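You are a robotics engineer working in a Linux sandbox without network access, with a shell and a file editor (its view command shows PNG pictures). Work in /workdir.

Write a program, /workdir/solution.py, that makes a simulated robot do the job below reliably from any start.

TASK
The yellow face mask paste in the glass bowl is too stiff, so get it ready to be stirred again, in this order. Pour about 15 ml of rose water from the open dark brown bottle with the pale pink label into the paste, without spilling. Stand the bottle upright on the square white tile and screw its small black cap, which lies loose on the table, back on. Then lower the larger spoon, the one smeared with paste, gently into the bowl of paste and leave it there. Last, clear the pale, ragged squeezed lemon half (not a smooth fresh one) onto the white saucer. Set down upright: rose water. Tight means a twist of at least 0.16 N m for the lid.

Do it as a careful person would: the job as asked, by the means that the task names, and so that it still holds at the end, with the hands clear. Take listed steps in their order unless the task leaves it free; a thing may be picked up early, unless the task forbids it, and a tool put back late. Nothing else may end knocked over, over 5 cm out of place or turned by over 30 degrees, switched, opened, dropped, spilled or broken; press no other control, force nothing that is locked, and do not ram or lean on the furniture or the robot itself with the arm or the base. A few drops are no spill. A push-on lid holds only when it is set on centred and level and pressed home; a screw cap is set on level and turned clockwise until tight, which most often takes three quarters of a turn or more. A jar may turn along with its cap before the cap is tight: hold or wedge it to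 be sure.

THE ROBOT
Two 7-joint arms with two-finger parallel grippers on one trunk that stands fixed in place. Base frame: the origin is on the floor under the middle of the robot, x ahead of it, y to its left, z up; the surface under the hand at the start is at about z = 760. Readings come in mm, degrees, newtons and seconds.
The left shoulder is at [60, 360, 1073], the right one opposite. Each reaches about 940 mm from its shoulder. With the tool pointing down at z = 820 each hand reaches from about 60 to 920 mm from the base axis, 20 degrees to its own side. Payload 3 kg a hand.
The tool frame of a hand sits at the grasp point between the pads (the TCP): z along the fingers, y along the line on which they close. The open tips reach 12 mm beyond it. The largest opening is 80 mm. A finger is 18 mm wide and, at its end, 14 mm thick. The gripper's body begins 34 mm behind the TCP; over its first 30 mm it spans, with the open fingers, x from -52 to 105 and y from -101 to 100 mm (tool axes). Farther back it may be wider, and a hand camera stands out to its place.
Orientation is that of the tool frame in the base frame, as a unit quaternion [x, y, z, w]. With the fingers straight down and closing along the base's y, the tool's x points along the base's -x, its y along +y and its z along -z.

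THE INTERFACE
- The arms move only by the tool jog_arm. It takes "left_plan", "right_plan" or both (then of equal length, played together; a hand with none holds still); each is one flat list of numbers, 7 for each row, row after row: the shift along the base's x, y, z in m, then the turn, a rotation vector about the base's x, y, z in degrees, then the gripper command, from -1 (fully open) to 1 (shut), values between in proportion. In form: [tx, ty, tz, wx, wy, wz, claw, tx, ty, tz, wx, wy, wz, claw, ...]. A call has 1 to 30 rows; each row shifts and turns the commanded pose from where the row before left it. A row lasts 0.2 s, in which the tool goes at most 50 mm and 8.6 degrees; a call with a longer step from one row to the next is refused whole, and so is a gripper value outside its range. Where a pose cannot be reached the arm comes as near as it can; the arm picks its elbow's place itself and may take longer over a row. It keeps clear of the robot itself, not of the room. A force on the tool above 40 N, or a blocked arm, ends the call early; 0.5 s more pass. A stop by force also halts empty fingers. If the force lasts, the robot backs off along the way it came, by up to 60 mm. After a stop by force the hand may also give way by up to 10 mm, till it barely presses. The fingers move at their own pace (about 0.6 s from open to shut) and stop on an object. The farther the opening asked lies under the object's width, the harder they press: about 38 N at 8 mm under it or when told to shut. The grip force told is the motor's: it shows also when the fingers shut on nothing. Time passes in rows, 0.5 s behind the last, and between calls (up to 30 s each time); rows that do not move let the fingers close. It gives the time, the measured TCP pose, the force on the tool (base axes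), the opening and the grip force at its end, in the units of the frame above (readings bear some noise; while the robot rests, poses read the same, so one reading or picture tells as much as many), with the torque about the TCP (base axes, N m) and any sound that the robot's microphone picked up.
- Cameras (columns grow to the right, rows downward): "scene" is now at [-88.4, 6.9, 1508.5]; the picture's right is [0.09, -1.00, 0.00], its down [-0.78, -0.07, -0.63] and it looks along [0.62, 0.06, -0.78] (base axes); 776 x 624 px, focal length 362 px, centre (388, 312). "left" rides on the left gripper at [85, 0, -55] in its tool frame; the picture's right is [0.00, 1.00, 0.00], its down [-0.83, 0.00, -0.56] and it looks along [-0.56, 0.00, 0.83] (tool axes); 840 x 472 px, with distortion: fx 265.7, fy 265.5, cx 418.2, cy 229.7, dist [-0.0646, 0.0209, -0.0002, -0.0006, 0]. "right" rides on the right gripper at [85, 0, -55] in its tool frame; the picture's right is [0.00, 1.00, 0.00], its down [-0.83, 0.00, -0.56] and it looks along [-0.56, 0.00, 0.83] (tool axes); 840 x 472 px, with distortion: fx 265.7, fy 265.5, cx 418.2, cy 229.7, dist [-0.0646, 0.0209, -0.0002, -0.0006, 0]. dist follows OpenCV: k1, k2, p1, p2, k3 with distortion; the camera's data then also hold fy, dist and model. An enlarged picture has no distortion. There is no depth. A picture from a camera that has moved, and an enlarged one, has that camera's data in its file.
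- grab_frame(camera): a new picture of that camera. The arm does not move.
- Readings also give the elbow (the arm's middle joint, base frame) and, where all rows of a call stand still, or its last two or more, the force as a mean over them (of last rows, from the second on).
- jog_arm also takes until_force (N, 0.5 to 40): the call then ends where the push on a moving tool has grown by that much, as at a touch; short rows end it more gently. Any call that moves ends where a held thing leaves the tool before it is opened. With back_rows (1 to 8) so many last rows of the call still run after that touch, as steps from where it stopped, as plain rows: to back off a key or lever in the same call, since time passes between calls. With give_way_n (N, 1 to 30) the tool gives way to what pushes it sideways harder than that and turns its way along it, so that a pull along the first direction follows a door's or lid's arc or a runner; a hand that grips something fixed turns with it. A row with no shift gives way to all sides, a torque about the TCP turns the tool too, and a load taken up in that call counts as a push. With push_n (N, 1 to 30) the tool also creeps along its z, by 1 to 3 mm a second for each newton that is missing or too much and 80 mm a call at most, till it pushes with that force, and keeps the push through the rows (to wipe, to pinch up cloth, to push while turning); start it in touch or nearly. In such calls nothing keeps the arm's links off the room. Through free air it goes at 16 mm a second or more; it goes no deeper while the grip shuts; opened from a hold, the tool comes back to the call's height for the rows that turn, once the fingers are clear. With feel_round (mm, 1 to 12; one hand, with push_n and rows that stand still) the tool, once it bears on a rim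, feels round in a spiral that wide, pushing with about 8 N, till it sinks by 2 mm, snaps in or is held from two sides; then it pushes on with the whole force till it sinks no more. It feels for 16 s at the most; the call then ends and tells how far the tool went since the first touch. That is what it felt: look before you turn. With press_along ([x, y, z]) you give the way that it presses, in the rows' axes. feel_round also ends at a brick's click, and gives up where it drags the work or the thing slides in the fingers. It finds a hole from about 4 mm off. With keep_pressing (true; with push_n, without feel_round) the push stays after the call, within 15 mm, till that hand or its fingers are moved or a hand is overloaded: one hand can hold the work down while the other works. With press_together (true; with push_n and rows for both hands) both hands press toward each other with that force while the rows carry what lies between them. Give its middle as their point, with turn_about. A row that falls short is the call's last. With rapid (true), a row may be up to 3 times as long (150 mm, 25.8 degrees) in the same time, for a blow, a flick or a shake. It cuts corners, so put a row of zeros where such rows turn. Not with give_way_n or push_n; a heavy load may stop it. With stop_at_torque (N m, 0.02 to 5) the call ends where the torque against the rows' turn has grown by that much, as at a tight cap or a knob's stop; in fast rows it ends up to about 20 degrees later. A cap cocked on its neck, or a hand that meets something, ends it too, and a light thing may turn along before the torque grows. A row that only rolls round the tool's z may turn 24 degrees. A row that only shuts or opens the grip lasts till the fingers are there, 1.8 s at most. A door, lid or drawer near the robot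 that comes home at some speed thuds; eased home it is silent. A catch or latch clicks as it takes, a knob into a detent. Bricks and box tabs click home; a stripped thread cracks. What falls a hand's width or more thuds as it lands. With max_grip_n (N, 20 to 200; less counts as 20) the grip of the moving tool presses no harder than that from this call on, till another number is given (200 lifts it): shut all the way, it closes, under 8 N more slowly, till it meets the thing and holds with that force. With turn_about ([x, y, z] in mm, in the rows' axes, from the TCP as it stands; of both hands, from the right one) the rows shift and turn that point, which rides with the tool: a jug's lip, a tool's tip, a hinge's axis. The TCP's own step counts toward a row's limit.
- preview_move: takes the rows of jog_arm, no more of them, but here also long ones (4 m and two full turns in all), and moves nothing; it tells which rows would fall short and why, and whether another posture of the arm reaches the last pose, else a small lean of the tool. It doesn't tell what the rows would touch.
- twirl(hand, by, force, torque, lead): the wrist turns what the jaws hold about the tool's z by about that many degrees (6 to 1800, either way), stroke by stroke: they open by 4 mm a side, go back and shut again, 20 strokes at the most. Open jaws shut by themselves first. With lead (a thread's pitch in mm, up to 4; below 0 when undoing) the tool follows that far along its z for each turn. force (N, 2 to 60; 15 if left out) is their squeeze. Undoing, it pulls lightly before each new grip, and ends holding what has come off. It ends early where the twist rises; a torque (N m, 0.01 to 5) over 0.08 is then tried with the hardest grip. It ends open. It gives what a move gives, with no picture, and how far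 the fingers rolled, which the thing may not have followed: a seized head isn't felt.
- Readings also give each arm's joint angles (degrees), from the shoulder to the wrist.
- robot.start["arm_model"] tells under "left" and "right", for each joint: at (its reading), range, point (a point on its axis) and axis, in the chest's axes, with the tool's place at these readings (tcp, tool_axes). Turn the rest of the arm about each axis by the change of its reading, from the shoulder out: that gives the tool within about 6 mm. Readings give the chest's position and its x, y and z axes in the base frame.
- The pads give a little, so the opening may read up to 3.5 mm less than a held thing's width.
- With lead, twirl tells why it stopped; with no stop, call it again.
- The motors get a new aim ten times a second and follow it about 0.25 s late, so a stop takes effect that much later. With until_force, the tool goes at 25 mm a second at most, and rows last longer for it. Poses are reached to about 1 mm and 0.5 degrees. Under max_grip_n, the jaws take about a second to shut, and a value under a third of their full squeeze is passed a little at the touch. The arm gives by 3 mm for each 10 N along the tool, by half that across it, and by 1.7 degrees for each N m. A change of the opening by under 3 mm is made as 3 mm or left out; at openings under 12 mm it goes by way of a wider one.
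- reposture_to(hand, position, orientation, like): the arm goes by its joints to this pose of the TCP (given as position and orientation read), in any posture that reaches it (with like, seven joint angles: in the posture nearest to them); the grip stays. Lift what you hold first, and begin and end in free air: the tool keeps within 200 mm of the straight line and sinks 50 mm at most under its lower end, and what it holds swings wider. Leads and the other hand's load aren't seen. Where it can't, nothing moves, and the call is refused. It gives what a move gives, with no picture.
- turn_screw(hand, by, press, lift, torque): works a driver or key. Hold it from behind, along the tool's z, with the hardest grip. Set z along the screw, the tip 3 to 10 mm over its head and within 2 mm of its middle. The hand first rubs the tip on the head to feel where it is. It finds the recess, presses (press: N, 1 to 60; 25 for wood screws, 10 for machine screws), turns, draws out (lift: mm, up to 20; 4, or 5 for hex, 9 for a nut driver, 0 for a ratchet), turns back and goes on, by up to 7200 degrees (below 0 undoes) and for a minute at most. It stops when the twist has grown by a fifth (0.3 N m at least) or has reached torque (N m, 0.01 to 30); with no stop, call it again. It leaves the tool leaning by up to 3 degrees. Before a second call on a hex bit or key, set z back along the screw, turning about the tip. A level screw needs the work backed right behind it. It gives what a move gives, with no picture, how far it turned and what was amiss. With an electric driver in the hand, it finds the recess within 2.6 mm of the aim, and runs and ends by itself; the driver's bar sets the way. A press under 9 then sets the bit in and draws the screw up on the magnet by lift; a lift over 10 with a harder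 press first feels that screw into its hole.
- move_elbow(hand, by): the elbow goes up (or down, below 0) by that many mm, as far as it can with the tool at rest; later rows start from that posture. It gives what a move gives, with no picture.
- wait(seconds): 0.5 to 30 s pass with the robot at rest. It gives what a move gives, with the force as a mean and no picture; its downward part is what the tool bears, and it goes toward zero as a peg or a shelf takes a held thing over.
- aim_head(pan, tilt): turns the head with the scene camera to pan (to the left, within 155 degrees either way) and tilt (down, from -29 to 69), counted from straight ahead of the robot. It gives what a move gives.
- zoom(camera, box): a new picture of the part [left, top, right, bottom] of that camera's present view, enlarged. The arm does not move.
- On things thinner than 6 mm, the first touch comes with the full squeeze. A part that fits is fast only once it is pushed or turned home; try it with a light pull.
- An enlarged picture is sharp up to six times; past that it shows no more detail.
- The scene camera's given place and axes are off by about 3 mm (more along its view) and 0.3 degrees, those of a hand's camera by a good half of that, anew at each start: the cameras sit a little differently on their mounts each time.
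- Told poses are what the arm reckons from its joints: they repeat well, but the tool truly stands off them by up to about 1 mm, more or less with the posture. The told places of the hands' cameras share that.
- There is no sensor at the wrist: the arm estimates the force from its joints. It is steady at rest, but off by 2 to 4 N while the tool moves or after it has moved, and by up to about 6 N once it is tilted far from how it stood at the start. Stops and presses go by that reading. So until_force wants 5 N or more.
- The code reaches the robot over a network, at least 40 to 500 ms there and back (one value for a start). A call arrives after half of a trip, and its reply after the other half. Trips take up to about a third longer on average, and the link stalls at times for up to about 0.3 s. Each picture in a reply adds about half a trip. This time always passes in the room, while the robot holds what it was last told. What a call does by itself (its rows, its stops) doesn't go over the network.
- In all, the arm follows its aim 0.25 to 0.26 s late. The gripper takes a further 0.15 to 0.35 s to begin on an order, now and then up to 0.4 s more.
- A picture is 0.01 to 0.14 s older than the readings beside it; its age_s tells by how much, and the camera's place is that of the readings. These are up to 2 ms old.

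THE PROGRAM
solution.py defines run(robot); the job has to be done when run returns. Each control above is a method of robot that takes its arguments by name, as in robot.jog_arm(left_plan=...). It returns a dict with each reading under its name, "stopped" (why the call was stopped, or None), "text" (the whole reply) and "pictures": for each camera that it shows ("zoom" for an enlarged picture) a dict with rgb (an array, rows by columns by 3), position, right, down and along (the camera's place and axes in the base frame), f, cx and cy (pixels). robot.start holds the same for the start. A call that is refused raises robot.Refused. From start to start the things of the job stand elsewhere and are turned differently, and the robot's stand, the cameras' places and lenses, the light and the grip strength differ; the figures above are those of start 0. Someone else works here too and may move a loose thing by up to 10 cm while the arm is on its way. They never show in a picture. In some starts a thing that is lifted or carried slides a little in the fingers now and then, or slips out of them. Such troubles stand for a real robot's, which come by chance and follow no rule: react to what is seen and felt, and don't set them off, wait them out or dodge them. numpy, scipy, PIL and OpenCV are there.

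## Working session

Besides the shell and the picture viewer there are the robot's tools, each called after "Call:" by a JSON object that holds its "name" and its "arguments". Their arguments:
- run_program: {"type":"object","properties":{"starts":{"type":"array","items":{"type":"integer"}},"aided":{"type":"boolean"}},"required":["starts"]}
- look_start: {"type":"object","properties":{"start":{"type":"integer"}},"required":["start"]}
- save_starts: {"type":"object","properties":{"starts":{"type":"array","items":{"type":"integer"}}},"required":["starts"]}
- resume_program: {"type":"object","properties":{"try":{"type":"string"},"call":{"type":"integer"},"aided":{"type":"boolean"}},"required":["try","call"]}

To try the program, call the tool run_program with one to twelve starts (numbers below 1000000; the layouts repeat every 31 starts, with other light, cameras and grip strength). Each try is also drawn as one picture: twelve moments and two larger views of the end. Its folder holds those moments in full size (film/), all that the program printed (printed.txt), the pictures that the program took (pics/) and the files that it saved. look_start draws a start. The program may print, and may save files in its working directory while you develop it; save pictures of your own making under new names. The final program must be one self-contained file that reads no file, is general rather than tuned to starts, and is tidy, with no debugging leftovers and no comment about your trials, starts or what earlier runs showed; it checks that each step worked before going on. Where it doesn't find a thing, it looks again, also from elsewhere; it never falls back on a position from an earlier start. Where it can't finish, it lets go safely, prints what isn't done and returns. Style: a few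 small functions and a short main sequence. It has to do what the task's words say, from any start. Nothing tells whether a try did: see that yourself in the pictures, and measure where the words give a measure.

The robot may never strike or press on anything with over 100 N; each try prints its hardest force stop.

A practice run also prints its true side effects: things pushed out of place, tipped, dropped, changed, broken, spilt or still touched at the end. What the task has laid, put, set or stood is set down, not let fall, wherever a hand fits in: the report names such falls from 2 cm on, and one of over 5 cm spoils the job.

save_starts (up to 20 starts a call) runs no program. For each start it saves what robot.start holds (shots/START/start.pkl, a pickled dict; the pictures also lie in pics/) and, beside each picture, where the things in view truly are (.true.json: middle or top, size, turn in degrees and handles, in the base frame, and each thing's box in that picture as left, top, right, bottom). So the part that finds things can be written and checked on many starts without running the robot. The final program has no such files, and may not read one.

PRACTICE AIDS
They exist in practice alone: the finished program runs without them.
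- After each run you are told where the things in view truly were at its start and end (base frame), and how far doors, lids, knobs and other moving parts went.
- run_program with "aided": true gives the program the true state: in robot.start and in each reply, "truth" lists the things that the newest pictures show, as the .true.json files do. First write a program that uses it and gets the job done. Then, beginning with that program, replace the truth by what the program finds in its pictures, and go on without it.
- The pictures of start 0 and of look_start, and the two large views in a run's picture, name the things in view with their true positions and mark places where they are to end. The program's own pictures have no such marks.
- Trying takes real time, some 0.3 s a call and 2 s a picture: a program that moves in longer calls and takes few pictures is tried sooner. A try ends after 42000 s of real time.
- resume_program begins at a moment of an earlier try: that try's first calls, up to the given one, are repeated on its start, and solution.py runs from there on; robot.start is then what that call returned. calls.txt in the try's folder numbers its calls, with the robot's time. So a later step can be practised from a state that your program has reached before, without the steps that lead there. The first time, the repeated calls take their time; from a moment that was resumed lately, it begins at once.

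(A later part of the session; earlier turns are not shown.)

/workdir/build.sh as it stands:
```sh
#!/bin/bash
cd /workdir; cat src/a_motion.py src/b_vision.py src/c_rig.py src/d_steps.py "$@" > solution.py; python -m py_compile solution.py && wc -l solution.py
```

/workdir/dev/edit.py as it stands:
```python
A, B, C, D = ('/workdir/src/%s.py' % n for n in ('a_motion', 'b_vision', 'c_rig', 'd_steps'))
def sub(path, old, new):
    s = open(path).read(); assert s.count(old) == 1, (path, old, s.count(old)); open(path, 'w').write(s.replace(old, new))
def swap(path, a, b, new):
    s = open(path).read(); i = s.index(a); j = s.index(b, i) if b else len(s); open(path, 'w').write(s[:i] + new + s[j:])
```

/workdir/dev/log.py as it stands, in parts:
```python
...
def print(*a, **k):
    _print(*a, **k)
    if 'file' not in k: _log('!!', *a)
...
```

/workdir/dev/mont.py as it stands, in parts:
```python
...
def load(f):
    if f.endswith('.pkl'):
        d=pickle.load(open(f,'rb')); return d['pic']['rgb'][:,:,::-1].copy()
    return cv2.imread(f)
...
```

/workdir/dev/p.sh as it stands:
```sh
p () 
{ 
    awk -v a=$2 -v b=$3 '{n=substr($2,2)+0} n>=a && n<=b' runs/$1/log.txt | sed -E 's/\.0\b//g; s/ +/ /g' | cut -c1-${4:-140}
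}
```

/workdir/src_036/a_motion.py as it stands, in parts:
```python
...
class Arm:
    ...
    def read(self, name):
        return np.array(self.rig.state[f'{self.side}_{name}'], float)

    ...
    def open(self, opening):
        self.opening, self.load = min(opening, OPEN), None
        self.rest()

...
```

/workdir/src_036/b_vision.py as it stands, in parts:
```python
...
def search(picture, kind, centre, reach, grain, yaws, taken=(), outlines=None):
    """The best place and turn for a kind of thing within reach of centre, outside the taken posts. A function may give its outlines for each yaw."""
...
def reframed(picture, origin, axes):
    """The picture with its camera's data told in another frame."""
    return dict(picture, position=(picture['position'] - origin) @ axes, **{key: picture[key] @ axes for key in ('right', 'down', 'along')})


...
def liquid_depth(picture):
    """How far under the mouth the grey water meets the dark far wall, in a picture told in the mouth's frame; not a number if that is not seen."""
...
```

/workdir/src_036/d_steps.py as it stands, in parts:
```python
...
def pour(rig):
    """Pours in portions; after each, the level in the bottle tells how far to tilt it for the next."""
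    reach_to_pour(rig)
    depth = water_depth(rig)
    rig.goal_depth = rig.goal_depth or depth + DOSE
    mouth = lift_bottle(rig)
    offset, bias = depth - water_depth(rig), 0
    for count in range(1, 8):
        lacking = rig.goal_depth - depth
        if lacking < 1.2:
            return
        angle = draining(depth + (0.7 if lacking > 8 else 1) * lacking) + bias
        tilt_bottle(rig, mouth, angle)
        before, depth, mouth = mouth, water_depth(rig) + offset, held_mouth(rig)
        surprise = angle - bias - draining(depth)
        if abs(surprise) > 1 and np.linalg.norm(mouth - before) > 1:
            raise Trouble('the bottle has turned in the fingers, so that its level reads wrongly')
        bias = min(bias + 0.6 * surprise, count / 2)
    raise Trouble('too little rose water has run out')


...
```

```bash
cd /workdir && cat > dev/d8.py <<'E'
# pour summary: standing, in hand, and standing again on the tile (from the ring pictures)
import pickle,sys,glob,re
for f in ('a_motion','b_vision'): exec(open(f'/workdir/src/{f}.py').read())
for run in sorted(sum((glob.glob('runs/%s*'%a) for a in sys.argv[1:]),[])):
    L=open(run+'/log.txt').read(); o=[]
    for l in L.split('\n'):
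        if 'DEPTH' in l: o.append(l.split()[-1])
        if 'ANGLE' in l: a=float(l.split('ANGLE')[1].split()[0]); o.append('(A%.1f m%.1f)'%(a,2.6*(a-56.9)))
        if '!!' in l and 'pour' in l: o.append('!!')
    m=re.search(r'#(\d+) see tile right',L); T=[]
    for f in sorted(glob.glob(run+'/*_ring.pkl')):
        d=pickle.load(open(f,'rb'))
        if m and int(f.split('/')[-1].split('_')[0])>int(m[1]) and len(d['outlines'])==2 and d['state']['right_width']>50: T.append(liquid_depth(reframed(d['pic'],d['found'],np.eye(3))))
    print(run[5:],*o,'| tile',np.round(T,1),'ml %.1f'%(1.164*(T[-1]-float(o[0]))) if T else '')
E
python3 dev/d8.py 034 035 036; python3 dev/sum.py 036 170
```

```text
034_start129 47.7 47.7 47.7 (A78.2 m55.4) 56.1 56.3 56.1 !! 56.0 56.0 56.0 (A79.6 m59.0) 58.5 58.5 58.5 (A80.2 m60.6) 60.6 60.6 60.6 | tile [60.9 60.3] ml 14.7
034_start130 56.2 56.1 56.4 (A81.9 m65.0) 65.3 65.2 65.2 (A83.4 m68.9) 68.7 68.7 68.8 | tile [68.7 67.3] ml 12.9
034_start131 49.7 49.7 49.7 (A79.0 m57.5) 59.2 59.2 59.2 (A80.4 m61.1) 59.9 60.0 59.9 !! !! !! !! !! !! !! !! !! | tile [] 
034_start133 59.6 59.6 59.6 (A83.3 m68.6) 69.9 70.0 69.9 (A84.5 m71.8) 72.6 72.5 72.5 | tile [72.1 72.2] ml 14.7
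034_start135 54.7 54.7 54.6 (A81.2 m63.2) 65.9 65.8 65.8 (A82.1 m65.5) 66.5 66.5 66.5 | tile [66.4 66. ] ml 13.2
034_start136 49.2 49.2 49.2 (A78.8 m56.9) 56.4 56.4 56.4 (A80.7 m61.9) 62.4 62.4 62.4 | tile [62.2 62. ] ml 14.9
034_start138 56.8 56.7 56.8 (A82.1 m65.5) 64.1 64.1 64.1 (A84.0 m70.5) 68.1 68.1 68.2 (A84.5 m71.8) 69.4 69.3 69.4 | tile [69.  67.1] ml 12.0
034_start139 48.7 48.8 48.7 (A78.6 m56.4) 55.0 55.0 55.0 (A80.5 m61.4) 63.4 63.3 63.3 | tile [63.4 63.1] ml 16.8
035_start140 48.4 48.4 48.5 (A78.5 m56.2) 53.7 53.8 53.7 (A80.3 m60.8) 59.2 59.2 59.2 (A81.0 m62.7) 62.0 62.0 62.0 | tile [61.9] ml 15.7
035_start141 55.3 55.3 55.2 (A81.5 m64.0) 65.2 65.2 65.3 (A82.7 m67.1) 68.7 68.7 68.7 | tile [68.6 68.9] ml 15.8
035_start142 51.9 51.9 51.9 (A80.0 m60.1) 60.7 60.7 60.7 (A81.6 m64.2) 63.7 63.7 63.7 | tile [63.5 63.4] ml 13.4
035_start143 55.3 55.3 55.3 (A81.5 m64.0) 65.5 65.5 65.4 (A82.7 m67.1) 66.8 66.8 66.8 (A83.1 m68.1) 70.2 70.3 70.3 | tile [71.1 70.3] ml 17.5
035_start144 46.4 46.2 46.3 (A77.6 m53.8) 53.4 53.4 53.4 (A79.5 m58.8) 59.1 59.1 59.0 | tile [44.5 46.6] ml 0.2
035_start145 51.1 51.3 51.1 (A79.7 m59.3) 60.7 60.7 60.7 (A81.0 m62.7) 63.8 63.8 63.8 | tile [63.7 63.4] ml 14.3
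035_start146 61.5 61.5 61.5 (A84.2 m71.0) 72.0 72.0 71.9 (A85.3 m73.8) 73.9 73.9 73.9 | tile [74.  67.4] ml 6.9
035_start149 57.1 57.1 57.1 (A82.2 m65.8) 65.5 65.5 65.5 (A83.9 m70.2) 70.4 70.4 70.4 | tile [70.2 69.3] ml 14.2
035_start151 55.4 55.4 55.4 (A81.5 m64.0) 64.7 64.7 64.7 !! !! !! !! !! !! !! !! !! | tile [] 
035_start153 53.7 53.7 53.7 (A80.8 m62.1) 62.7 62.7 62.7 (A82.3 m66.0) 65.1 65.1 65.1 (A82.7 m67.1) 66.8 66.8 66.5 | tile [66.2 66.5] ml 14.9
035_start154 57.7 57.7 57.6 (A82.5 m66.6) 65.7 65.4 65.4 (A84.3 m71.2) 68.9 68.9 68.9 (A84.8 m72.5) 70.7 70.7 70.7 | tile [70.1 69.6] ml 13.9
036_start140 48.4 48.3 (A79.0 m57.5) 55.2 (A81.0 m62.7) 60.4 | tile [60.3 59.6] ml 13.0
036_start146 61.4 61.5 (A84.0 m70.5) 73.2 | tile [72.2 71.3] ml 11.5
036_start150 47.3 47.3 (A78.6 m56.4) 56.9 (A79.9 m59.8) 60.1 | tile [61.2 60.2] ml 15.0
== 140 (L16) ml 0.0 [50.6] 79.0 81.0 | strokes 8 [0.07, 0.47, 0.59] free<=0.07 874.0 |  [ 2. -1.  0.] -4 0.76 | | conf bow0.39/3 bow0.44/1 spo0.78/1
== 146 (L22) ml 0.0 [65.4] 84.0 | strokes 8 [0.02, 0.5, 0.62] free<=0.08 874.0 |  [22.3  0.5  0. ] -2 0.48 | capH:0.48/2 | conf bow0.40/4 spo0.78/3
       424.7 #235    MOVED squeezed lemon half [631, 229, 780] -> [636, 227, 779] yaw None tilt None z None
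== 150 (L26) ml 0.0 [50.5] 78.6 79.9 | strokes 8 [0.05, 0.26, 0.56] free<=0.05 874.0 |  [11.1  0.5  0. ] -4 0.70 | spoS:0.55/5 | conf bow0.41/4 bow0.35/1 spo0.77/1 spo0.53/5
       377 #217 stopped jog_arm stopped in row 6 (left hand): the held thing left the tool; the commanded pose is now the measured one
       377 #217     jog_arm heard: thud
       377 #217    MOVED dessert spoon [470, 289, 826] -> [467, 312, 767] yaw -78 tilt 1 z [759, 774]
       377 #217 !! Trying to lay the spoon in the bowl: the left arm has stopped in row 6 (left hand): the held thing left the tool; the commanded pose is now the measured one
```

```bash
cd /workdir && python3 - <<'E'
exec(open('dev/edit.py').read())
sub(D,"if lacking < 1.2:","if lacking < 1:")
E
./build.sh dev/log.py && python3 -c "import solution"
```

```text
1406 solution.py
```

Call:
{"name": "run_program", "arguments": {"starts": [155,156,157,158,159,160,161,162], "aided": true}}

```text
start 155: the program ran to its end; ended at 554 s after 285 calls; force stops 0; side effects: none; picture: runs/037_start155/film.png
truly, at the start (base frame, mm): rose water bottle middle [430.0, -94.0, 811.0], turned 88.0 degrees; glass mixing bowl middle [782.0, -180.0, 784.0], turned 173.0 degrees; white test tile middle [605.0, -195.0, 763.0], turned -4.0 degrees; dessert spoon middle [550.0, 265.0, 767.0], turned -158.0 degrees; squeezed lemon half middle [618.0, 75.0, 775.0]; saucer middle [738.0, 216.0, 770.0], turned -84.0 degrees; teaspoon middle [485.0, -485.0, 767.0], turned 98.0 degrees; lid middle [355.0, -505.0, 841.0], turned 110.0 degrees; lid middle [440.0, -40.0, 770.0], turned 90.0 degrees; cornflour tub middle [355.0, -505.0, 801.0], turned 110.0 degrees; empty glass bowl middle [625.0, 425.0, 784.0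], turned 90.0 degrees; fresh lemon half middle [785.0, -405.0, 774.0]; dial middle [465.0, 435.0, 808.0], turned to 0.0 degrees (shut 0.0, open 355.0); lid middle [475.0, -635.0, 829.0], turned 130.0 degrees; lid middle [615.0, 550.0, 842.0], turned 90.0 degrees; kitchen timer middle [465.0, 435.0, 777.0], turned 70.0 degrees
truly, at the end (base frame, mm): rose water bottle middle [605.0, -195.0, 818.0], turned 88.0 degrees; glass mixing bowl middle [782.0, -180.0, 784.0], turned 173.0 degrees; white test tile middle [605.0, -195.0, 763.0], turned -4.0 degrees; dessert spoon middle [793.0, -132.0, 803.0], turned -99.0 degrees; squeezed lemon half middle [741.0, 214.0, 779.0]; saucer middle [739.0, 216.0, 770.0], turned -84.0 degrees; lid middle [355.0, -505.0, 841.0], turned 110.0 degrees; dial middle [465.0, 435.0, 808.0], turned to 0.0 degrees (shut 0.0, open 355.0); lid middle [360.0, -625.0, 852.0], turned 125.0 degrees; cornflour tub middle [355.0, -505.0, 801.0], turned 110.0 degrees; kitchen timer middle [465.0, 435.0, 777.0], turned 70.0 degrees; lid middle [475.0, -635.0, 829.0], turned 130.0 degrees; teaspoon middle [485.0, -485.0, 767.0], turned 98.0 degrees; lid middle [615.0, 550.0, 842.0], turned 90.0 degrees; honey jar middle [360.0, -625.0, 808.0], turned 125.0 degrees; kitchen scale middle [415.0, 585.0, 769.0], turned 90.0 degrees
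truly, parts that move: dial turns from 0 (shut) to 355 (open) degrees: 0 at the start, 0 to 0 on the way, 0 at the end; kitchen scale tare button slides from 0 (shut) to 2 (open) mm: -0 at the start, -0 to -0 on the way, -0 at the end
Done.

start 156: the program ran to its end; ended at 492 s after 276 calls; force stops 0; side effects: none; picture: runs/037_start156/film.png
truly, at the start (base frame, mm): rose water bottle middle [594.0, -227.0, 811.0], turned 132.0 degrees; glass mixing bowl middle [820.0, -79.0, 784.0], turned 73.0 degrees; white test tile middle [508.0, -89.0, 763.0], turned 178.0 degrees; dessert spoon middle [591.0, 180.0, 767.0], turned 167.0 degrees; squeezed lemon half middle [568.0, 25.0, 775.0]; saucer middle [826.0, 137.0, 770.0], turned 96.0 degrees; lid middle [390.0, -90.0, 770.0], turned 90.0 degrees; empty glass bowl middle [575.0, 375.0, 784.0], turned 90.0 degrees; teaspoon middle [435.0, -535.0, 767.0], turned 98.0 degrees; lid middle [305.0, -555.0, 841.0], turned 110.0 degrees; lid middle [565.0, 500.0, 842.0], turned 90.0 degrees
truly, at the end (base frame, mm): rose water bottle middle [507.0, -87.0, 818.0], turned 135.0 degrees; glass mixing bowl middle [820.0, -79.0, 784.0], turned 73.0 degrees; white test tile middle [508.0, -89.0, 763.0], turned 178.0 degrees; dessert spoon middle [869.0, -78.0, 803.0], turned 180.0 degrees; squeezed lemon half middle [824.0, 142.0, 779.0]; saucer middle [824.0, 138.0, 770.0], turned 96.0 degrees; lid middle [305.0, -555.0, 841.0], turned 110.0 degrees; dial middle [415.0, 385.0, 808.0], turned to 0.0 degrees (shut 0.0, open 355.0); lid middle [565.0, 500.0, 842.0], turned 90.0 degrees; kitchen timer middle [415.0, 385.0, 777.0], turned 70.0 degrees; cornflour tub middle [305.0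, -555.0, 801.0], turned 110.0 degrees; kitchen scale middle [365.0, 535.0, 769.0], turned 90.0 degrees; teaspoon middle [435.0, -535.0, 767.0], turned 98.0 degrees; lid middle [310.0, -675.0, 852.0], turned 125.0 degrees; small glass jar middle [565.0, 500.0, 803.0], turned 90.0 degrees; kitchen scale tare button middle [451.0, 590.0, 779.0], slid to -0.0 (shut 0.0, open 2.0)
truly, parts that move: dial turns from 0 (shut) to 355 (open) degrees: 0 at the start, 0 to 0 on the way, 0 at the end; kitchen scale tare button slides from 0 (shut) to 2 (open) mm: -0 at the start, -0 to -0 on the way, -0 at the end
Done.

start 157: the program ran to its end; ended at 410 s after 276 calls; force stops 0; side effects: none; picture: runs/037_start157/film.png
truly, at the start (base frame, mm): rose water bottle middle [569.0, -248.0, 811.0], turned 38.0 degrees; glass mixing bowl middle [816.0, -71.0, 784.0], turned 4.0 degrees; white test tile middle [512.0, -106.0, 763.0], turned 52.0 degrees; dessert spoon middle [371.0, 127.0, 767.0], turned -82.0 degrees; squeezed lemon half middle [568.0, 25.0, 775.0]; saucer middle [776.0, 176.0, 770.0], turned -129.0 degrees; lid middle [390.0, -90.0, 770.0], turned 90.0 degrees; empty glass bowl middle [575.0, 375.0, 784.0], turned 90.0 degrees; teaspoon middle [435.0, -535.0, 767.0], turned 98.0 degrees; lid middle [305.0, -555.0, 841.0], turned 110.0 degrees; dial middle [415.0, 385.0, 808.0], turned to 0.0 degrees (shut 0.0, open 355.0); lid middle [565.0, 500.0, 842.0], turned 90.0 degrees; fresh lemon half middle [735.0, -455.0, 774.0]; cornflour tub middle [305.0, -555.0, 801.0], turned 110.0 degrees; kitchen timer middle [415.0, 385.0, 777.0], turned 70.0 degrees; small glass jar middle [565.0, 500.0, 803.0], turned 90.0 degrees
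truly, at the end (base frame, mm): rose water bottle middle [512.0, -105.0, 818.0], turned 39.0 degrees; glass mixing bowl middle [816.0, -71.0, 784.0], turned 4.0 degrees; white test tile middle [512.0, -106.0, 763.0], turned 52.0 degrees; dessert spoon middle [778.0, -40.0, 803.0], turned -41.0 degrees; squeezed lemon half middle [779.0, 175.0, 779.0]; saucer middle [776.0, 176.0, 770.0], turned -129.0 degrees; lid middle [305.0, -555.0, 841.0], turned 110.0 degrees; dial middle [415.0, 385.0, 808.0], turned to 0.0 degrees (shut 0.0, open 355.0); lid middle [565.0, 500.0, 842.0], turned 90.0 degrees; kitchen timer middle [415.0, 385.0, 777.0], turned 70.0 degrees; cornflour tub middle [305.0, -555.0, 801.0], turned 110.0 degrees; teaspoon middle [435.0, -535.0, 767.0], turned 98.0 degrees; kitchen scale middle [365.0, 535.0, 769.0], turned 90.0 degrees; lid middle [310.0, -675.0, 852.0], turned 125.0 degrees; small glass jar middle [565.0, 500.0, 803.0], turned 90.0 degrees; kitchen scale tare button middle [451.0, 590.0, 779.0], slid to -0.0 (shut 0.0, open 2.0)
truly, parts that move: dial turns from 0 (shut) to 355 (open) degrees: 0 at the start, 0 to 0 on the way, 0 at the end; kitchen scale tare button slides from 0 (shut) to 2 (open) mm: -0 at the start, -0 to -0 on the way, -0 at the end
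Done.

start 158: the program ran to its end; ended at 542 s after 290 calls; force stops 0; side effects: none; picture: runs/037_start158/film.png
truly, at the start (base frame, mm): rose water bottle middle [373.0, -97.0, 811.0], turned -30.0 degrees; glass mixing bowl middle [771.0, -71.0, 784.0], turned -132.0 degrees; white test tile middle [519.0, -190.0, 763.0], turned 81.0 degrees; dessert spoon middle [396.0, 273.0, 767.0], turned -35.0 degrees; squeezed lemon half middle [568.0, 125.0, 775.0]; saucer middle [765.0, 193.0, 770.0], turned -170.0 degrees; empty glass bowl middle [575.0, 475.0, 784.0], turned 90.0 degrees; lid middle [305.0, -455.0, 841.0], turned 110.0 degrees; dial middle [415.0, 485.0, 808.0], turned to 0.0 degrees (shut 0.0, open 355.0); teaspoon middle [435.0, -435.0, 767.0], turned 98.0 degrees; lid middle [565.0, 600.0, 842.0], turned 90.0 degrees; kitchen timer middle [415.0, 485.0, 777.0], turned 70.0 degrees; fresh lemon half middle [735.0, -355.0, 774.0]; lid middle [390.0, 10.0, 770.0], turned 90.0 degrees
truly, at the end (base frame, mm): rose water bottle middle [519.0, -188.0, 818.0], turned -28.0 degrees; glass mixing bowl middle [771.0, -71.0, 784.0], turned -132.0 degrees; white test tile middle [519.0, -190.0, 763.0], turned 81.0 degrees; dessert spoon middle [741.0, -32.0, 803.0], turned -50.0 degrees; squeezed lemon half middle [764.0, 190.0, 779.0]; saucer middle [766.0, 193.0, 770.0], turned -170.0 degrees; lid middle [305.0, -455.0, 841.0], turned 110.0 degrees; lid middle [310.0, -575.0, 852.0], turned 125.0 degrees; dial middle [415.0, 485.0, 808.0], turned to 0.0 degrees (shut 0.0, open 355.0); lid middle [425.0, -585.0, 829.0], turned 130.0 degrees; cornflour tub middle [305.0, -455.0, 801.0], turned 110.0 degrees;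 kitchen timer middle [415.0, 485.0, 777.0], turned 70.0 degrees; teaspoon middle [435.0, -435.0, 767.0], turned 98.0 degrees; lid middle [565.0, 600.0, 842.0], turned 90.0 degrees; honey jar middle [310.0, -575.0, 808.0], turned 125.0 degrees; turmeric jar middle [425.0, -585.0, 796.0], turned 130.0 degrees
truly, parts that move: dial turns from 0 (shut) to 355 (open) degrees: 0 at the start, 0 to 0 on the way, 0 at the end; kitchen scale tare button slides from 0 (shut) to 2 (open) mm: -0 at the start, -0 to -0 on the way, -0 at the end
Done.

start 159: the program ran to its end; ended at 470 s after 281 calls; force stops 0; side effects: none; picture: runs/037_start159/film.png
truly, at the start (base frame, mm): rose water bottle middle [730.0, -258.0, 811.0], turned -19.0 degrees; glass mixing bowl middle [792.0, -62.0, 784.0], turned -26.0 degrees; white test tile middle [569.0, -188.0, 763.0], turned -46.0 degrees; dessert spoon middle [511.0, 309.0, 767.0], turned -128.0 degrees; squeezed lemon half middle [718.0, 126.0, 775.0]; saucer middle [949.0, 341.0, 770.0], turned 124.0 degrees; lid middle [455.0, -455.0, 841.0], turned 110.0 degrees; cornflour tub middle [455.0, -455.0, 801.0], turned 110.0 degrees; teaspoon middle [585.0, -435.0, 767.0], turned 98.0 degrees; lid middle [540.0, 10.0, 770.0], turned 90.0 degrees; lid middle [460.0, -575.0, 852.0], turned 125.0 degrees; lid middle [575.0, -585.0, 829.0], turned 130.0 degrees; honey jar middle [460.0, -575.0, 808.0], turned 125.0 degrees; dial middle [565.0, 485.0, 808.0], turned to 0.0 degrees (shut 0.0, open 355.0); turmeric jar middle [575.0, -585.0, 796.0], turned 130.0 degrees; kitchen timer middle [565.0, 485.0, 777.0], turned 70.0 degrees
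truly, at the end (base frame, mm): rose water bottle middle [570.0, -191.0, 818.0], turned 10.0 degrees; glass mixing bowl middle [792.0, -62.0, 784.0], turned -26.0 degrees; white test tile middle [569.0, -188.0, 763.0], turned -46.0 degrees; dessert spoon middle [744.0, -71.0, 803.0], turned 12.0 degrees; squeezed lemon half middle [932.0, 337.0, 779.0]; saucer middle [948.0, 340.0, 770.0], turned 124.0 degrees; lid middle [455.0, -455.0, 841.0], turned 110.0 degrees; lid middle [460.0, -575.0, 852.0], turned 125.0 degrees; cornflour tub middle [455.0, -455.0, 801.0], turned 110.0 degrees; honey jar middle [460.0, -575.0, 808.0], turned 125.0 degrees; dial middle [565.0, 485.0, 808.0], turned to 0.0 degrees (shut 0.0, open 355.0); lid middle [575.0, -585.0, 829.0], turned 130.0 degrees; kitchen timer middle [565.0, 485.0, 777.0], turned 70.0 degrees; lid middle [570.0, -191.0, 863.0], turned 169.0 degrees; teaspoon middle [585.0, -435.0, 767.0], turned 98.0 degrees; turmeric jar middle [575.0, -585.0, 796.0], turned 130.0 degrees
truly, parts that move: dial turns from 0 (shut) to 355 (open) degrees: 0 at the start, 0 to 0 on the way, 0 at the end; kitchen scale tare button slides from 0 (shut) to 2 (open) mm: -0 at the start, -0 to -0 on the way, -0 at the end
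Done.

start 160: the program ran to its end; ended at 417 s after 278 calls; force stops 0; side effects: none; picture: runs/037_start160/film.png
truly, at the start (base frame, mm): rose water bottle middle [651.0, -141.0, 811.0], turned -13.0 degrees; glass mixing bowl middle [822.0, -11.0, 784.0], turned 32.0 degrees; white test tile middle [342.0, -227.0, 763.0], turned 172.0 degrees; dessert spoon middle [511.0, 320.0, 767.0], turned 159.0 degrees; squeezed lemon half middle [568.0, 125.0, 775.0]; saucer middle [823.0, 281.0, 770.0], turned -54.0 degrees; fresh lemon half middle [735.0, -355.0, 774.0]; teaspoon middle [435.0, -435.0, 767.0], turned 98.0 degrees; lid middle [305.0, -455.0, 841.0], turned 110.0 degrees; lid middle [390.0, 10.0, 770.0], turned 90.0 degrees
truly, at the end (base frame, mm): rose water bottle middle [342.0, -228.0, 818.0], turned -86.0 degrees; glass mixing bowl middle [822.0, -11.0, 784.0], turned 32.0 degrees; white test tile middle [342.0, -227.0, 763.0], turned 172.0 degrees; dessert spoon middle [773.0, -13.0, 803.0], turned 1.0 degrees; squeezed lemon half middle [820.0, 283.0, 779.0]; saucer middle [822.0, 281.0, 770.0], turned -54.0 degrees; lid middle [305.0, -455.0, 841.0], turned 110.0 degrees; lid middle [310.0, -575.0, 852.0], turned 125.0 degrees; dial middle [415.0, 485.0, 808.0], turned to 0.0 degrees (shut 0.0, open 355.0); lid middle [425.0, -585.0, 829.0], turned 130.0 degrees; lid middle [342.0, -228.0, 863.0], turned 138.0 degrees; cornflour tub middle [305.0, -455.0, 801.0], turned 110.0 degrees; kitchen timer middle [415.0, 485.0, 777.0], turned 70.0 degrees; teaspoon middle [435.0, -435.0, 767.0], turned 98.0 degrees; lid middle [565.0, 600.0, 842.0], turned 90.0 degrees; honey jar middle [310.0, -575.0, 808.0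], turned 125.0 degrees
truly, parts that move: dial turns from 0 (shut) to 355 (open) degrees: 0 at the start, 0 to 0 on the way, 0 at the end; kitchen scale tare button slides from 0 (shut) to 2 (open) mm: -0 at the start, -0 to -0 on the way, -0 at the end
Done.

start 161: the program ran to its end; ended at 534 s after 334 calls; force stops 0; side effects: none; picture: runs/037_start161/film.png
truly, at the start (base frame, mm): rose water bottle middle [541.0, -176.0, 811.0], turned -89.0 degrees; glass mixing bowl middle [678.0, -199.0, 784.0], turned -128.0 degrees; white test tile middle [382.0, -220.0, 763.0], turned 179.0 degrees; dessert spoon middle [335.0, 196.0, 767.0], turned 97.0 degrees; squeezed lemon half middle [568.0, 25.0, 775.0]; saucer middle [768.0, 143.0, 770.0], turned -43.0 degrees; empty glass bowl middle [575.0, 375.0, 784.0], turned 90.0 degrees; dial middle [415.0, 385.0, 808.0], turned to 0.0 degrees (shut 0.0, open 355.0); lid middle [565.0, 500.0, 842.0], turned 90.0 degrees; fresh lemon half middle [735.0, -455.0, 774.0]; kitchen timer middle [415.0, 385.0, 777.0], turned 70.0 degrees; teaspoon middle [435.0, -535.0, 767.0], turned 98.0 degrees; small glass jar middle [565.0, 500.0, 803.0], turned 90.0 degrees
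truly, at the end (base frame, mm): rose water bottle middle [381.0, -219.0, 818.0], turned -147.0 degrees; glass mixing bowl middle [678.0, -199.0, 784.0], turned -128.0 degrees; white test tile middle [382.0, -220.0, 763.0], turned 179.0 degrees; dessert spoon middle [723.0, -199.0, 810.0], turned 179.0 degrees; squeezed lemon half middle [766.0, 144.0, 779.0]; saucer middle [767.0, 143.0, 770.0], turned -43.0 degrees; lid middle [305.0, -555.0, 841.0], turned 110.0 degrees; dial middle [415.0, 385.0, 808.0], turned to 0.0 degrees (shut 0.0, open 355.0); lid middle [565.0, 500.0, 842.0], turned 90.0 degrees; lid middle [381.0, -219.0, 863.0], turned 155.0 degrees; kitchen timer middle [415.0, 385.0, 777.0], turned 70.0 degrees; cornflour tub middle [305.0, -555.0, 801.0], turned 110.0 degrees; kitchen scale middle [365.0, 535.0, 769.0], turned 90.0 degrees; teaspoon middle [435.0, -535.0, 767.0], turned 98.0 degrees; lid middle [310.0, -675.0, 852.0], turned 125.0 degrees; small glass jar middle [565.0, 500.0, 803.0], turned 90.0 degrees
truly, parts that move: dial turns from 0 (shut) to 355 (open) degrees: 0 at the start, 0 to 0 on the way, 0 at the end; kitchen scale tare button slides from 0 (shut) to 2 (open) mm: -0 at the start, -0 to -0 on the way, -0 at the end
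Trying to lay the spoon in the bowl: the right arm has stopped in row 7 (right hand): the held thing left the tool; the commanded pose is now the measured one
Trying to lay the spoon in the bowl: the right arm has stopped in row 10 (right hand): the held thing left the tool; the commanded pose is now the measured one
Done.

start 162: the program ran to its end; ended at 531 s after 311 calls; force stops 0; side effects: none; picture: runs/037_start162/film.png
truly, at the start (base frame, mm): rose water bottle middle [657.0, -112.0, 811.0], turned -153.0 degrees; glass mixing bowl middle [861.0, -74.0, 784.0], turned 164.0 degrees; white test tile middle [616.0, -224.0, 763.0], turned 169.0 degrees; dessert spoon middle [534.0, 107.0, 767.0], turned 149.0 degrees; squeezed lemon half middle [718.0, 75.0, 775.0]; saucer middle [878.0, 250.0, 770.0], turned 118.0 degrees; dial middle [565.0, 435.0, 808.0], turned to 0.0 degrees (shut 0.0, open 355.0); kitchen timer middle [565.0, 435.0, 777.0], turned 70.0 degrees; empty glass bowl middle [725.0, 425.0, 784.0], turned 90.0 degrees; lid middle [455.0, -505.0, 841.0], turned 110.0 degrees; lid middle [715.0, 550.0, 842.0], turned 90.0 degrees; cornflour tub middle [455.0, -505.0, 801.0], turned 110.0 degrees; lid middle [540.0, -40.0, 770.0], turned 90.0 degrees; small glass jar middle [715.0, 550.0, 803.0], turned 90.0 degrees; teaspoon middle [585.0, -485.0, 767.0], turned 98.0 degrees
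truly, at the end (base frame, mm): rose water bottle middle [618.0, -223.0, 818.0], turned -163.0 degrees; glass mixing bowl middle [861.0, -74.0, 784.0], turned 164.0 degrees; white test tile middle [616.0, -224.0, 763.0], turned 169.0 degrees; dessert spoon middle [815.0, -91.0, 803.0], turned 21.0 degrees; squeezed lemon half middle [873.0, 243.0, 779.0]; saucer middle [878.0, 250.0, 770.0], turned 117.0 degrees; lid middle [455.0, -505.0, 841.0], turned 110.0 degrees; lid middle [460.0, -625.0, 852.0], turned 125.0 degrees; cornflour tub middle [455.0, -505.0, 801.0], turned 110.0 degrees; dial middle [565.0, 435.0, 808.0], turned to 0.0 degrees (shut 0.0, open 355.0); honey jar middle [460.0, -625.0, 808.0], turned 125.0 degrees; kitchen timer middle [565.0, 435.0, 777.0], turned 70.0 degrees; lid middle [575.0, -635.0, 829.0], turned 130.0 degrees; kitchen scale middle [515.0, 585.0, 769.0], turned 90.0 degrees; lid middle [618.0, -223.0, 863.0], turned 160.0 degrees; teaspoon middle [585.0, -485.0, 767.0], turned 98.0 degrees
truly, parts that move: dial turns from 0 (shut) to 355 (open) degrees: 0 at the start, 0 to 0 on the way, 0 at the end; kitchen scale tare button slides from 0 (shut) to 2 (open) mm: -0 at the start, -0 to -0 on the way, -0 at the end
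Trying to lay the spoon in the bowl: the spoon seems to have been moved
Done.
```

```bash
cd /workdir && python3 dev/d8.py 037; python3 dev/sum.py 037 170; . dev/p.sh; p 037_start161 212 285 170 | grep -v scene
```

```text
037_start155 61.6 61.5 (A84.1 m70.7) 70.4 (A85.6 m74.6) 73.1 (A85.9 m75.4) 74.3 | tile [74.4 74.4] ml 14.9
037_start156 58.8 58.6 (A83.0 m67.9) 66.6 (A84.7 m72.3) 71.6 | tile [71.5 71.7] ml 15.0
037_start157 61.7 61.7 (A84.1 m70.7) 70.1 (A85.7 m74.9) 74.7 | tile [74.6 74.9] ml 15.4
037_start158 55.0 54.8 (A81.5 m64.0) 63.2 (A83.2 m68.4) 66.6 (A83.4 m68.9) 68.8 | tile [69.1 69.4] ml 16.8
037_start159 54.4 54.6 (A81.3 m63.4) 64.6 (A82.6 m66.8) 69.4 | tile [69.4 68.2] ml 16.1
037_start160 60.9 60.7 (A83.8 m69.9) 68.9 (A85.5 m74.4) 73.7 | tile [74.2 73.5] ml 14.7
037_start161 54.9 54.8 (A81.5 m64.0) 63.6 (A83.0 m67.9) 66.9 | tile [67.  67.7] ml 14.9
037_start162 61.4 61.4 (A84.0 m70.5) 71.4 (A85.2 m73.6) 74.8 | tile [74.9 75.3] ml 16.2
== 155 (L0) ml 0.0 [64.5] 84.1 85.6 85.9 | strokes 8 [-0.12, 0.45, 0.42] free<=0.09 874.0 |  [4.9 2.3 0. ] 4 0.63 | botS:0.41/7 | conf bow0.41/2 bow0.40/0 bow0.37/0 spo0.44/2
== 156 (L1) ml 0.0 [61.3] 83.0 84.7 | strokes 8 [0.0, 0.41, 0.59] free<=0.09 874.0 |  [ 5.2 -0.8  0. ] -2 0.79 | capH:0.45/2 | conf bow0.46/3 bow0.48/5 spo0.44/2
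       409.4 #218    MOVED dessert spoon [883, -77, 813] -> [869, -78, 803] yaw 180 tilt 27 z [757, 849]
== 157 (L2) ml 0.0 [64.5] 84.1 85.7 | strokes 8 [0.02, 0.58, 0.6] free<=0.05 874.0 |  [ 4.9 -0.8  0. ] 2 0.73 | | conf bow0.45/1 bow0.48/1 spo0.76/1
       391 #256    MOVED squeezed lemon half [778, 178, 780] -> [779, 175, 779] yaw None tilt None z None
== 158 (L3) ml 0.0 [57.7] 81.5 83.2 83.4 | strokes 8 [0.11, 0.27, 0.29] free<=0.11 874.0 |  [8.  2.7 0. ] 4 0.81 | capH:0.46/1 | conf bow0.47/5 bow0.50/5 bow0.47/5 spo0.70/0
== 159 (L4) ml 0.0 [57.9] 81.3 82.6 | strokes 8 [0.05, 0.4, 0.55] free<=0.08 874.0 |  [ 5.  -1.1  0. ] 0 0.82 | botS:0.51/13 bowS:0.76/15 sauS:0.91/15 lemS:1.00/16 capH:0.49/1 | conf bow0.42/3 bow0.40/1 spo0.81/1
       442.7 #259    MOVED squeezed lemon half [935, 340, 782] -> [933, 337, 779] yaw None tilt None z None
== 160 (L5) ml 0.0 [63.5] 83.8 85.5 | strokes 8 [-0.05, 0.47, 0.66] free<=0.04 874.0 |  [ 2.  -1.2  0. ] -4 0.74 | capH:0.48/0 | conf bow0.42/3 bow0.41/3 spo0.79/0
== 161 (L6) ml 0.0 [57.8] 81.5 83.0 | strokes 8 [-0.09, 0.28, 0.39] free<=0.05 874.0 |  [22.1  3.7  0. ] 4 0.53 | botH:0.47/2 | conf bow0.40/5 bow0.43/4 spo0.80/2 spo0.74/3 spo0.64/7
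       348.3 #204 stopped jog_arm stopped in row 7 (right hand): the held thing left the tool; the commanded pose is now the measured one
       348.3 #204 !! Trying to lay the spoon in the bowl: the right arm has stopped in row 7 (right hand): the held thing left the tool; the commanded pose is now the measured 
       402.8 #241 stopped jog_arm stopped in row 10 (right hand): the held thing left the tool; the commanded pose is now the measured one
       402.8 #241     jog_arm heard: thud
       402.8 #241    MOVED dessert spoon [333, 192, 827] -> [432, 100, 768] yaw 118 tilt 158 z [746, 790]
       402.8 #241 !! Trying to lay the spoon in the bowl: the right arm has stopped in row 10 (right hand): the held thing left the tool; the commanded pose is now the measured
       460.9 #278    MOVED glass mixing bowl [678, -199, 784] -> [681, -199, 786] yaw -128 tilt 6 z [754, 818]
       462.1 #279    MOVED glass mixing bowl [681, -199, 786] -> [678, -199, 784] yaw -128 tilt 0 z [760, 808]
       462.1 #279    MOVED dessert spoon [729, -198, 808] -> [723, -199, 810] yaw 179 tilt 152 z [762, 858]
== 162 (L7) ml 0.0 [64.7] 84.0 85.2 | strokes 8 [0.03, 0.67, 0.78] free<=0.09 874.0 |  [4.2 0.6 0. ] 0 0.70 | | conf bow0.42/1 bow0.44/3 spo0.38/24 spo0.80/1
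       369.2 #204    MOVED dessert spoon [534, 107, 767] -> [492, 143, 767] yaw 149 tilt 4 z [758, 776]
       369.2 #206 !! Trying to lay the spoon in the bowl: the spoon seems to have been moved
 360.8 #215 release right [341. 137.4 981.2]
 371.1 #220 ==== STEP lay the spoon in the bowl
 381.1 #230 choose 432 right rating 1.00 cost 0.03 yaw 0 pitch 74 4.4s
 391.6 #233 see spoon right reach 25 [328.5 253.4] 0.88 err [-0.1 1.7] dyaw -1 
 395.9 #236 CONFIRM spo0.74/3
 397.8 #237 in hand right dessert spoon [-32.5 0. 13.5] tilt 2 pitch 100.1 w 9.2
 397.8 #237 shut right 9.2 22.2
 399.9 #240 choose 36 right rating 0.98 cost 0.00 yaw 210 pitch 74 0.3s
 402.8 #241 stopped jog_arm stopped in row 10 (right hand): the held thing left the tool; the commanded pose is now the measured one
 402.8 #241 jog_arm heard: thud
 402.8 #241 MOVED dessert spoon [333, 192, 827] -> [432, 100, 768] yaw 118 tilt 158 z [746, 790]
 402.8 #241 !! Trying to lay the spoon in the bowl: the right arm has stopped in row 10 (right hand): the held thing left the tool; the commanded pose is now the measured
 419.1 #253 ==== STEP lay the spoon in the bowl
 429.4 #263 choose 432 right rating 1.00 cost 0.03 yaw 0 pitch 74 4.6s
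 440.6 #266 see spoon right reach 25 [405.2 154.1] 0.88 err [-1.1 -1.7] dyaw 0 
 444.9 #269 CONFIRM spo0.64/7
 446.8 #270 in hand right dessert spoon [-34. -0.7 14.1] tilt 179 pitch 99.9 w 9.7
 446.8 #270 shut right 9.7 21.9
 448.8 #273 choose 36 right rating 0.98 cost 0.00 yaw 0 pitch 74 0.3s
 454.3 #274 in hand right dessert spoon [-28.5 0.2 16.6] tilt 151 pitch 73.9 w 9.2
 454.3 #276 see bowl right reach 25 [ 677.5 -198. ] 0.77 err [-0.5 1. ] 
 460.9 #278 MOVED glass mixing bowl [678, -199, 784] -> [681, -199, 786] yaw -128 tilt 6 z [754, 818]
 460.9 #278 in hand right dessert spoon [-29.9 0.3 12.2] tilt 157 pitch 73.7 w 9.2
 462.1 #279 MOVED glass mixing bowl [681, -199, 786] -> [678, -199, 784] yaw -128 tilt 0 z [760, 808]
 462.1 #279 MOVED dessert spoon [729, -198, 808] -> [723, -199, 810] yaw 179 tilt 152 z [762, 858]
 463.9 #280 release right [ 733.2 -197.8 900.1]
 465.5 #283 see bowl right reach 25 [ 677.4 -198.1] 0.74 err [-0.6 0.9] 
 465.5 #284 HANDLE [22.1 3.7 0. ] 4 0.53
 465.5 #284 ==== done lay the spoon in the bowl
 465.5 #284 ==== STEP clear the lemon onto the saucer
```

View /workdir/runs/037_start161/film.png

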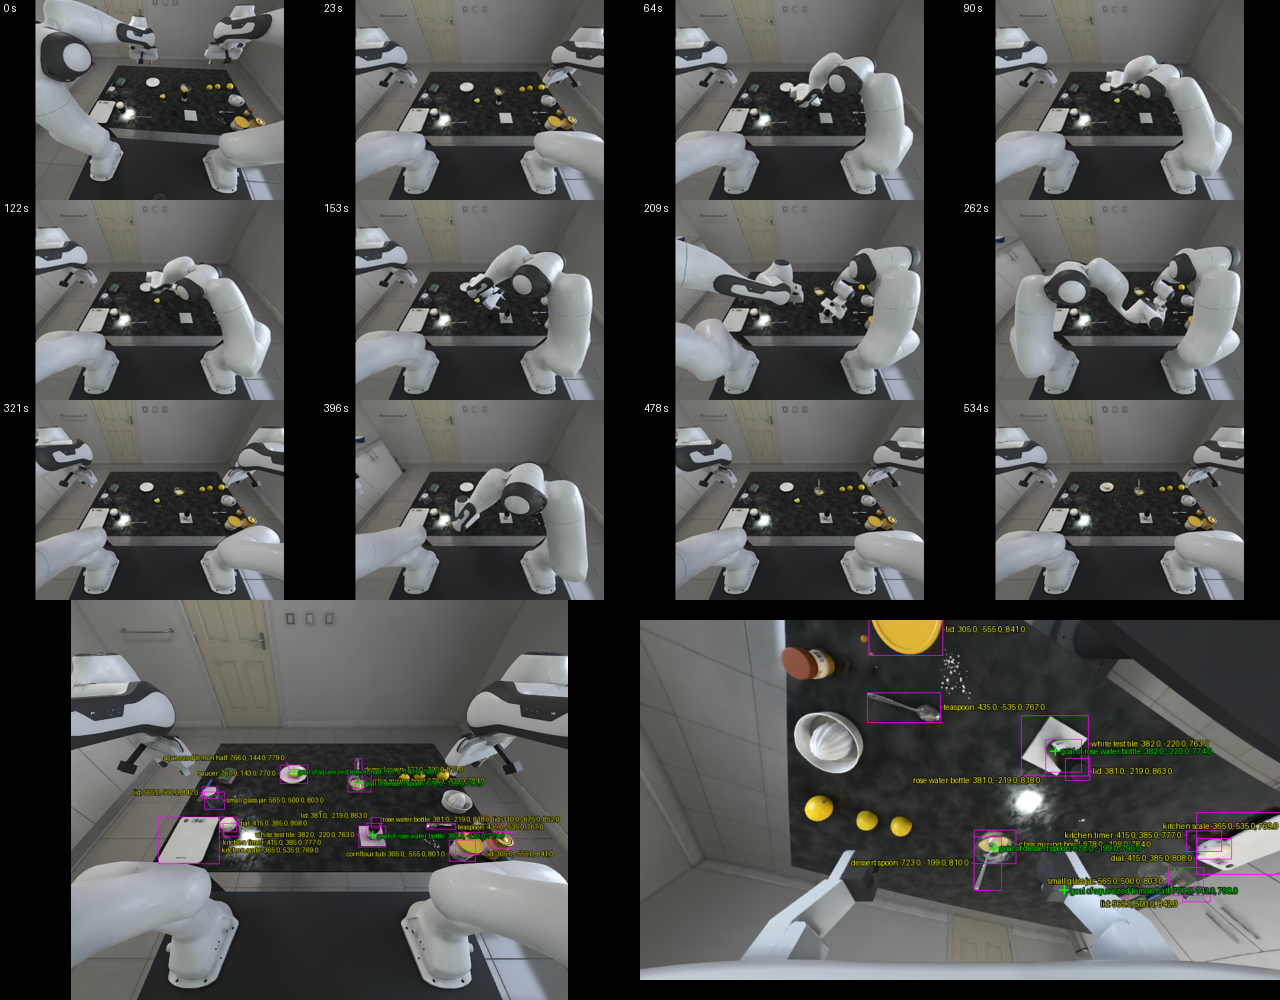

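```bash
cd /workdir && ./build.sh && cat > dev/unused.py <<'E'
import ast,collections,re
s=open('/workdir/solution.py').read(); t=ast.parse(s)
loads=collections.Counter([n.id for n in ast.walk(t) if isinstance(n,ast.Name) and isinstance(n.ctx,ast.Load)]+[n.attr for n in ast.walk(t) if isinstance(n,ast.Attribute) and isinstance(n.ctx,ast.Load)])
for n in ast.walk(t):
    if isinstance(n,(ast.FunctionDef,ast.ClassDef)) and not loads[n.name] and n.name not in ('run','__init__'): print('unused def',n.name)
    if isinstance(n,ast.Name) and isinstance(n.ctx,ast.Store) and not loads[n.id] and n.id!='_': print('unused name',n.id,n.lineno)
    if isinstance(n,ast.Attribute) and isinstance(n.ctx,ast.Store) and not loads[n.attr]: print('unused attr',n.attr)
    if isinstance(n,ast.alias) and not loads[n.asname or n.name]: print('unused import',n.name)
    if isinstance(n,ast.FunctionDef):
        L={x.id for x in ast.walk(n) if isinstance(x,ast.Name) and isinstance(x.ctx,ast.Load)}
        for x in {x.id for x in ast.walk(n) if isinstance(x,ast.Name) and isinstance(x.ctx,ast.Store)}|{a.arg for a in n.args.args}:
            if x not in L and x not in ('_','self'): print('unused local',n.name,x)
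print('longest line',max(map(len,s.split('\n'))),'over 140:',sum(len(l)>140 for l in s.split('\n')),'longest function',max(n.end_lineno-n.lineno for n in ast.walk(t) if isinstance(n,ast.FunctionDef)))
print(re.findall(r'truth|pickle|[^._]open\(|_log',s))
E
python3 dev/unused.py; python3 -c "import solution"; rm -rf src_038; cp -r src src_038
```

```text
1285 solution.py
unused import optimize
longest line 153 over 140: 12 longest function 21
[' open(']
```

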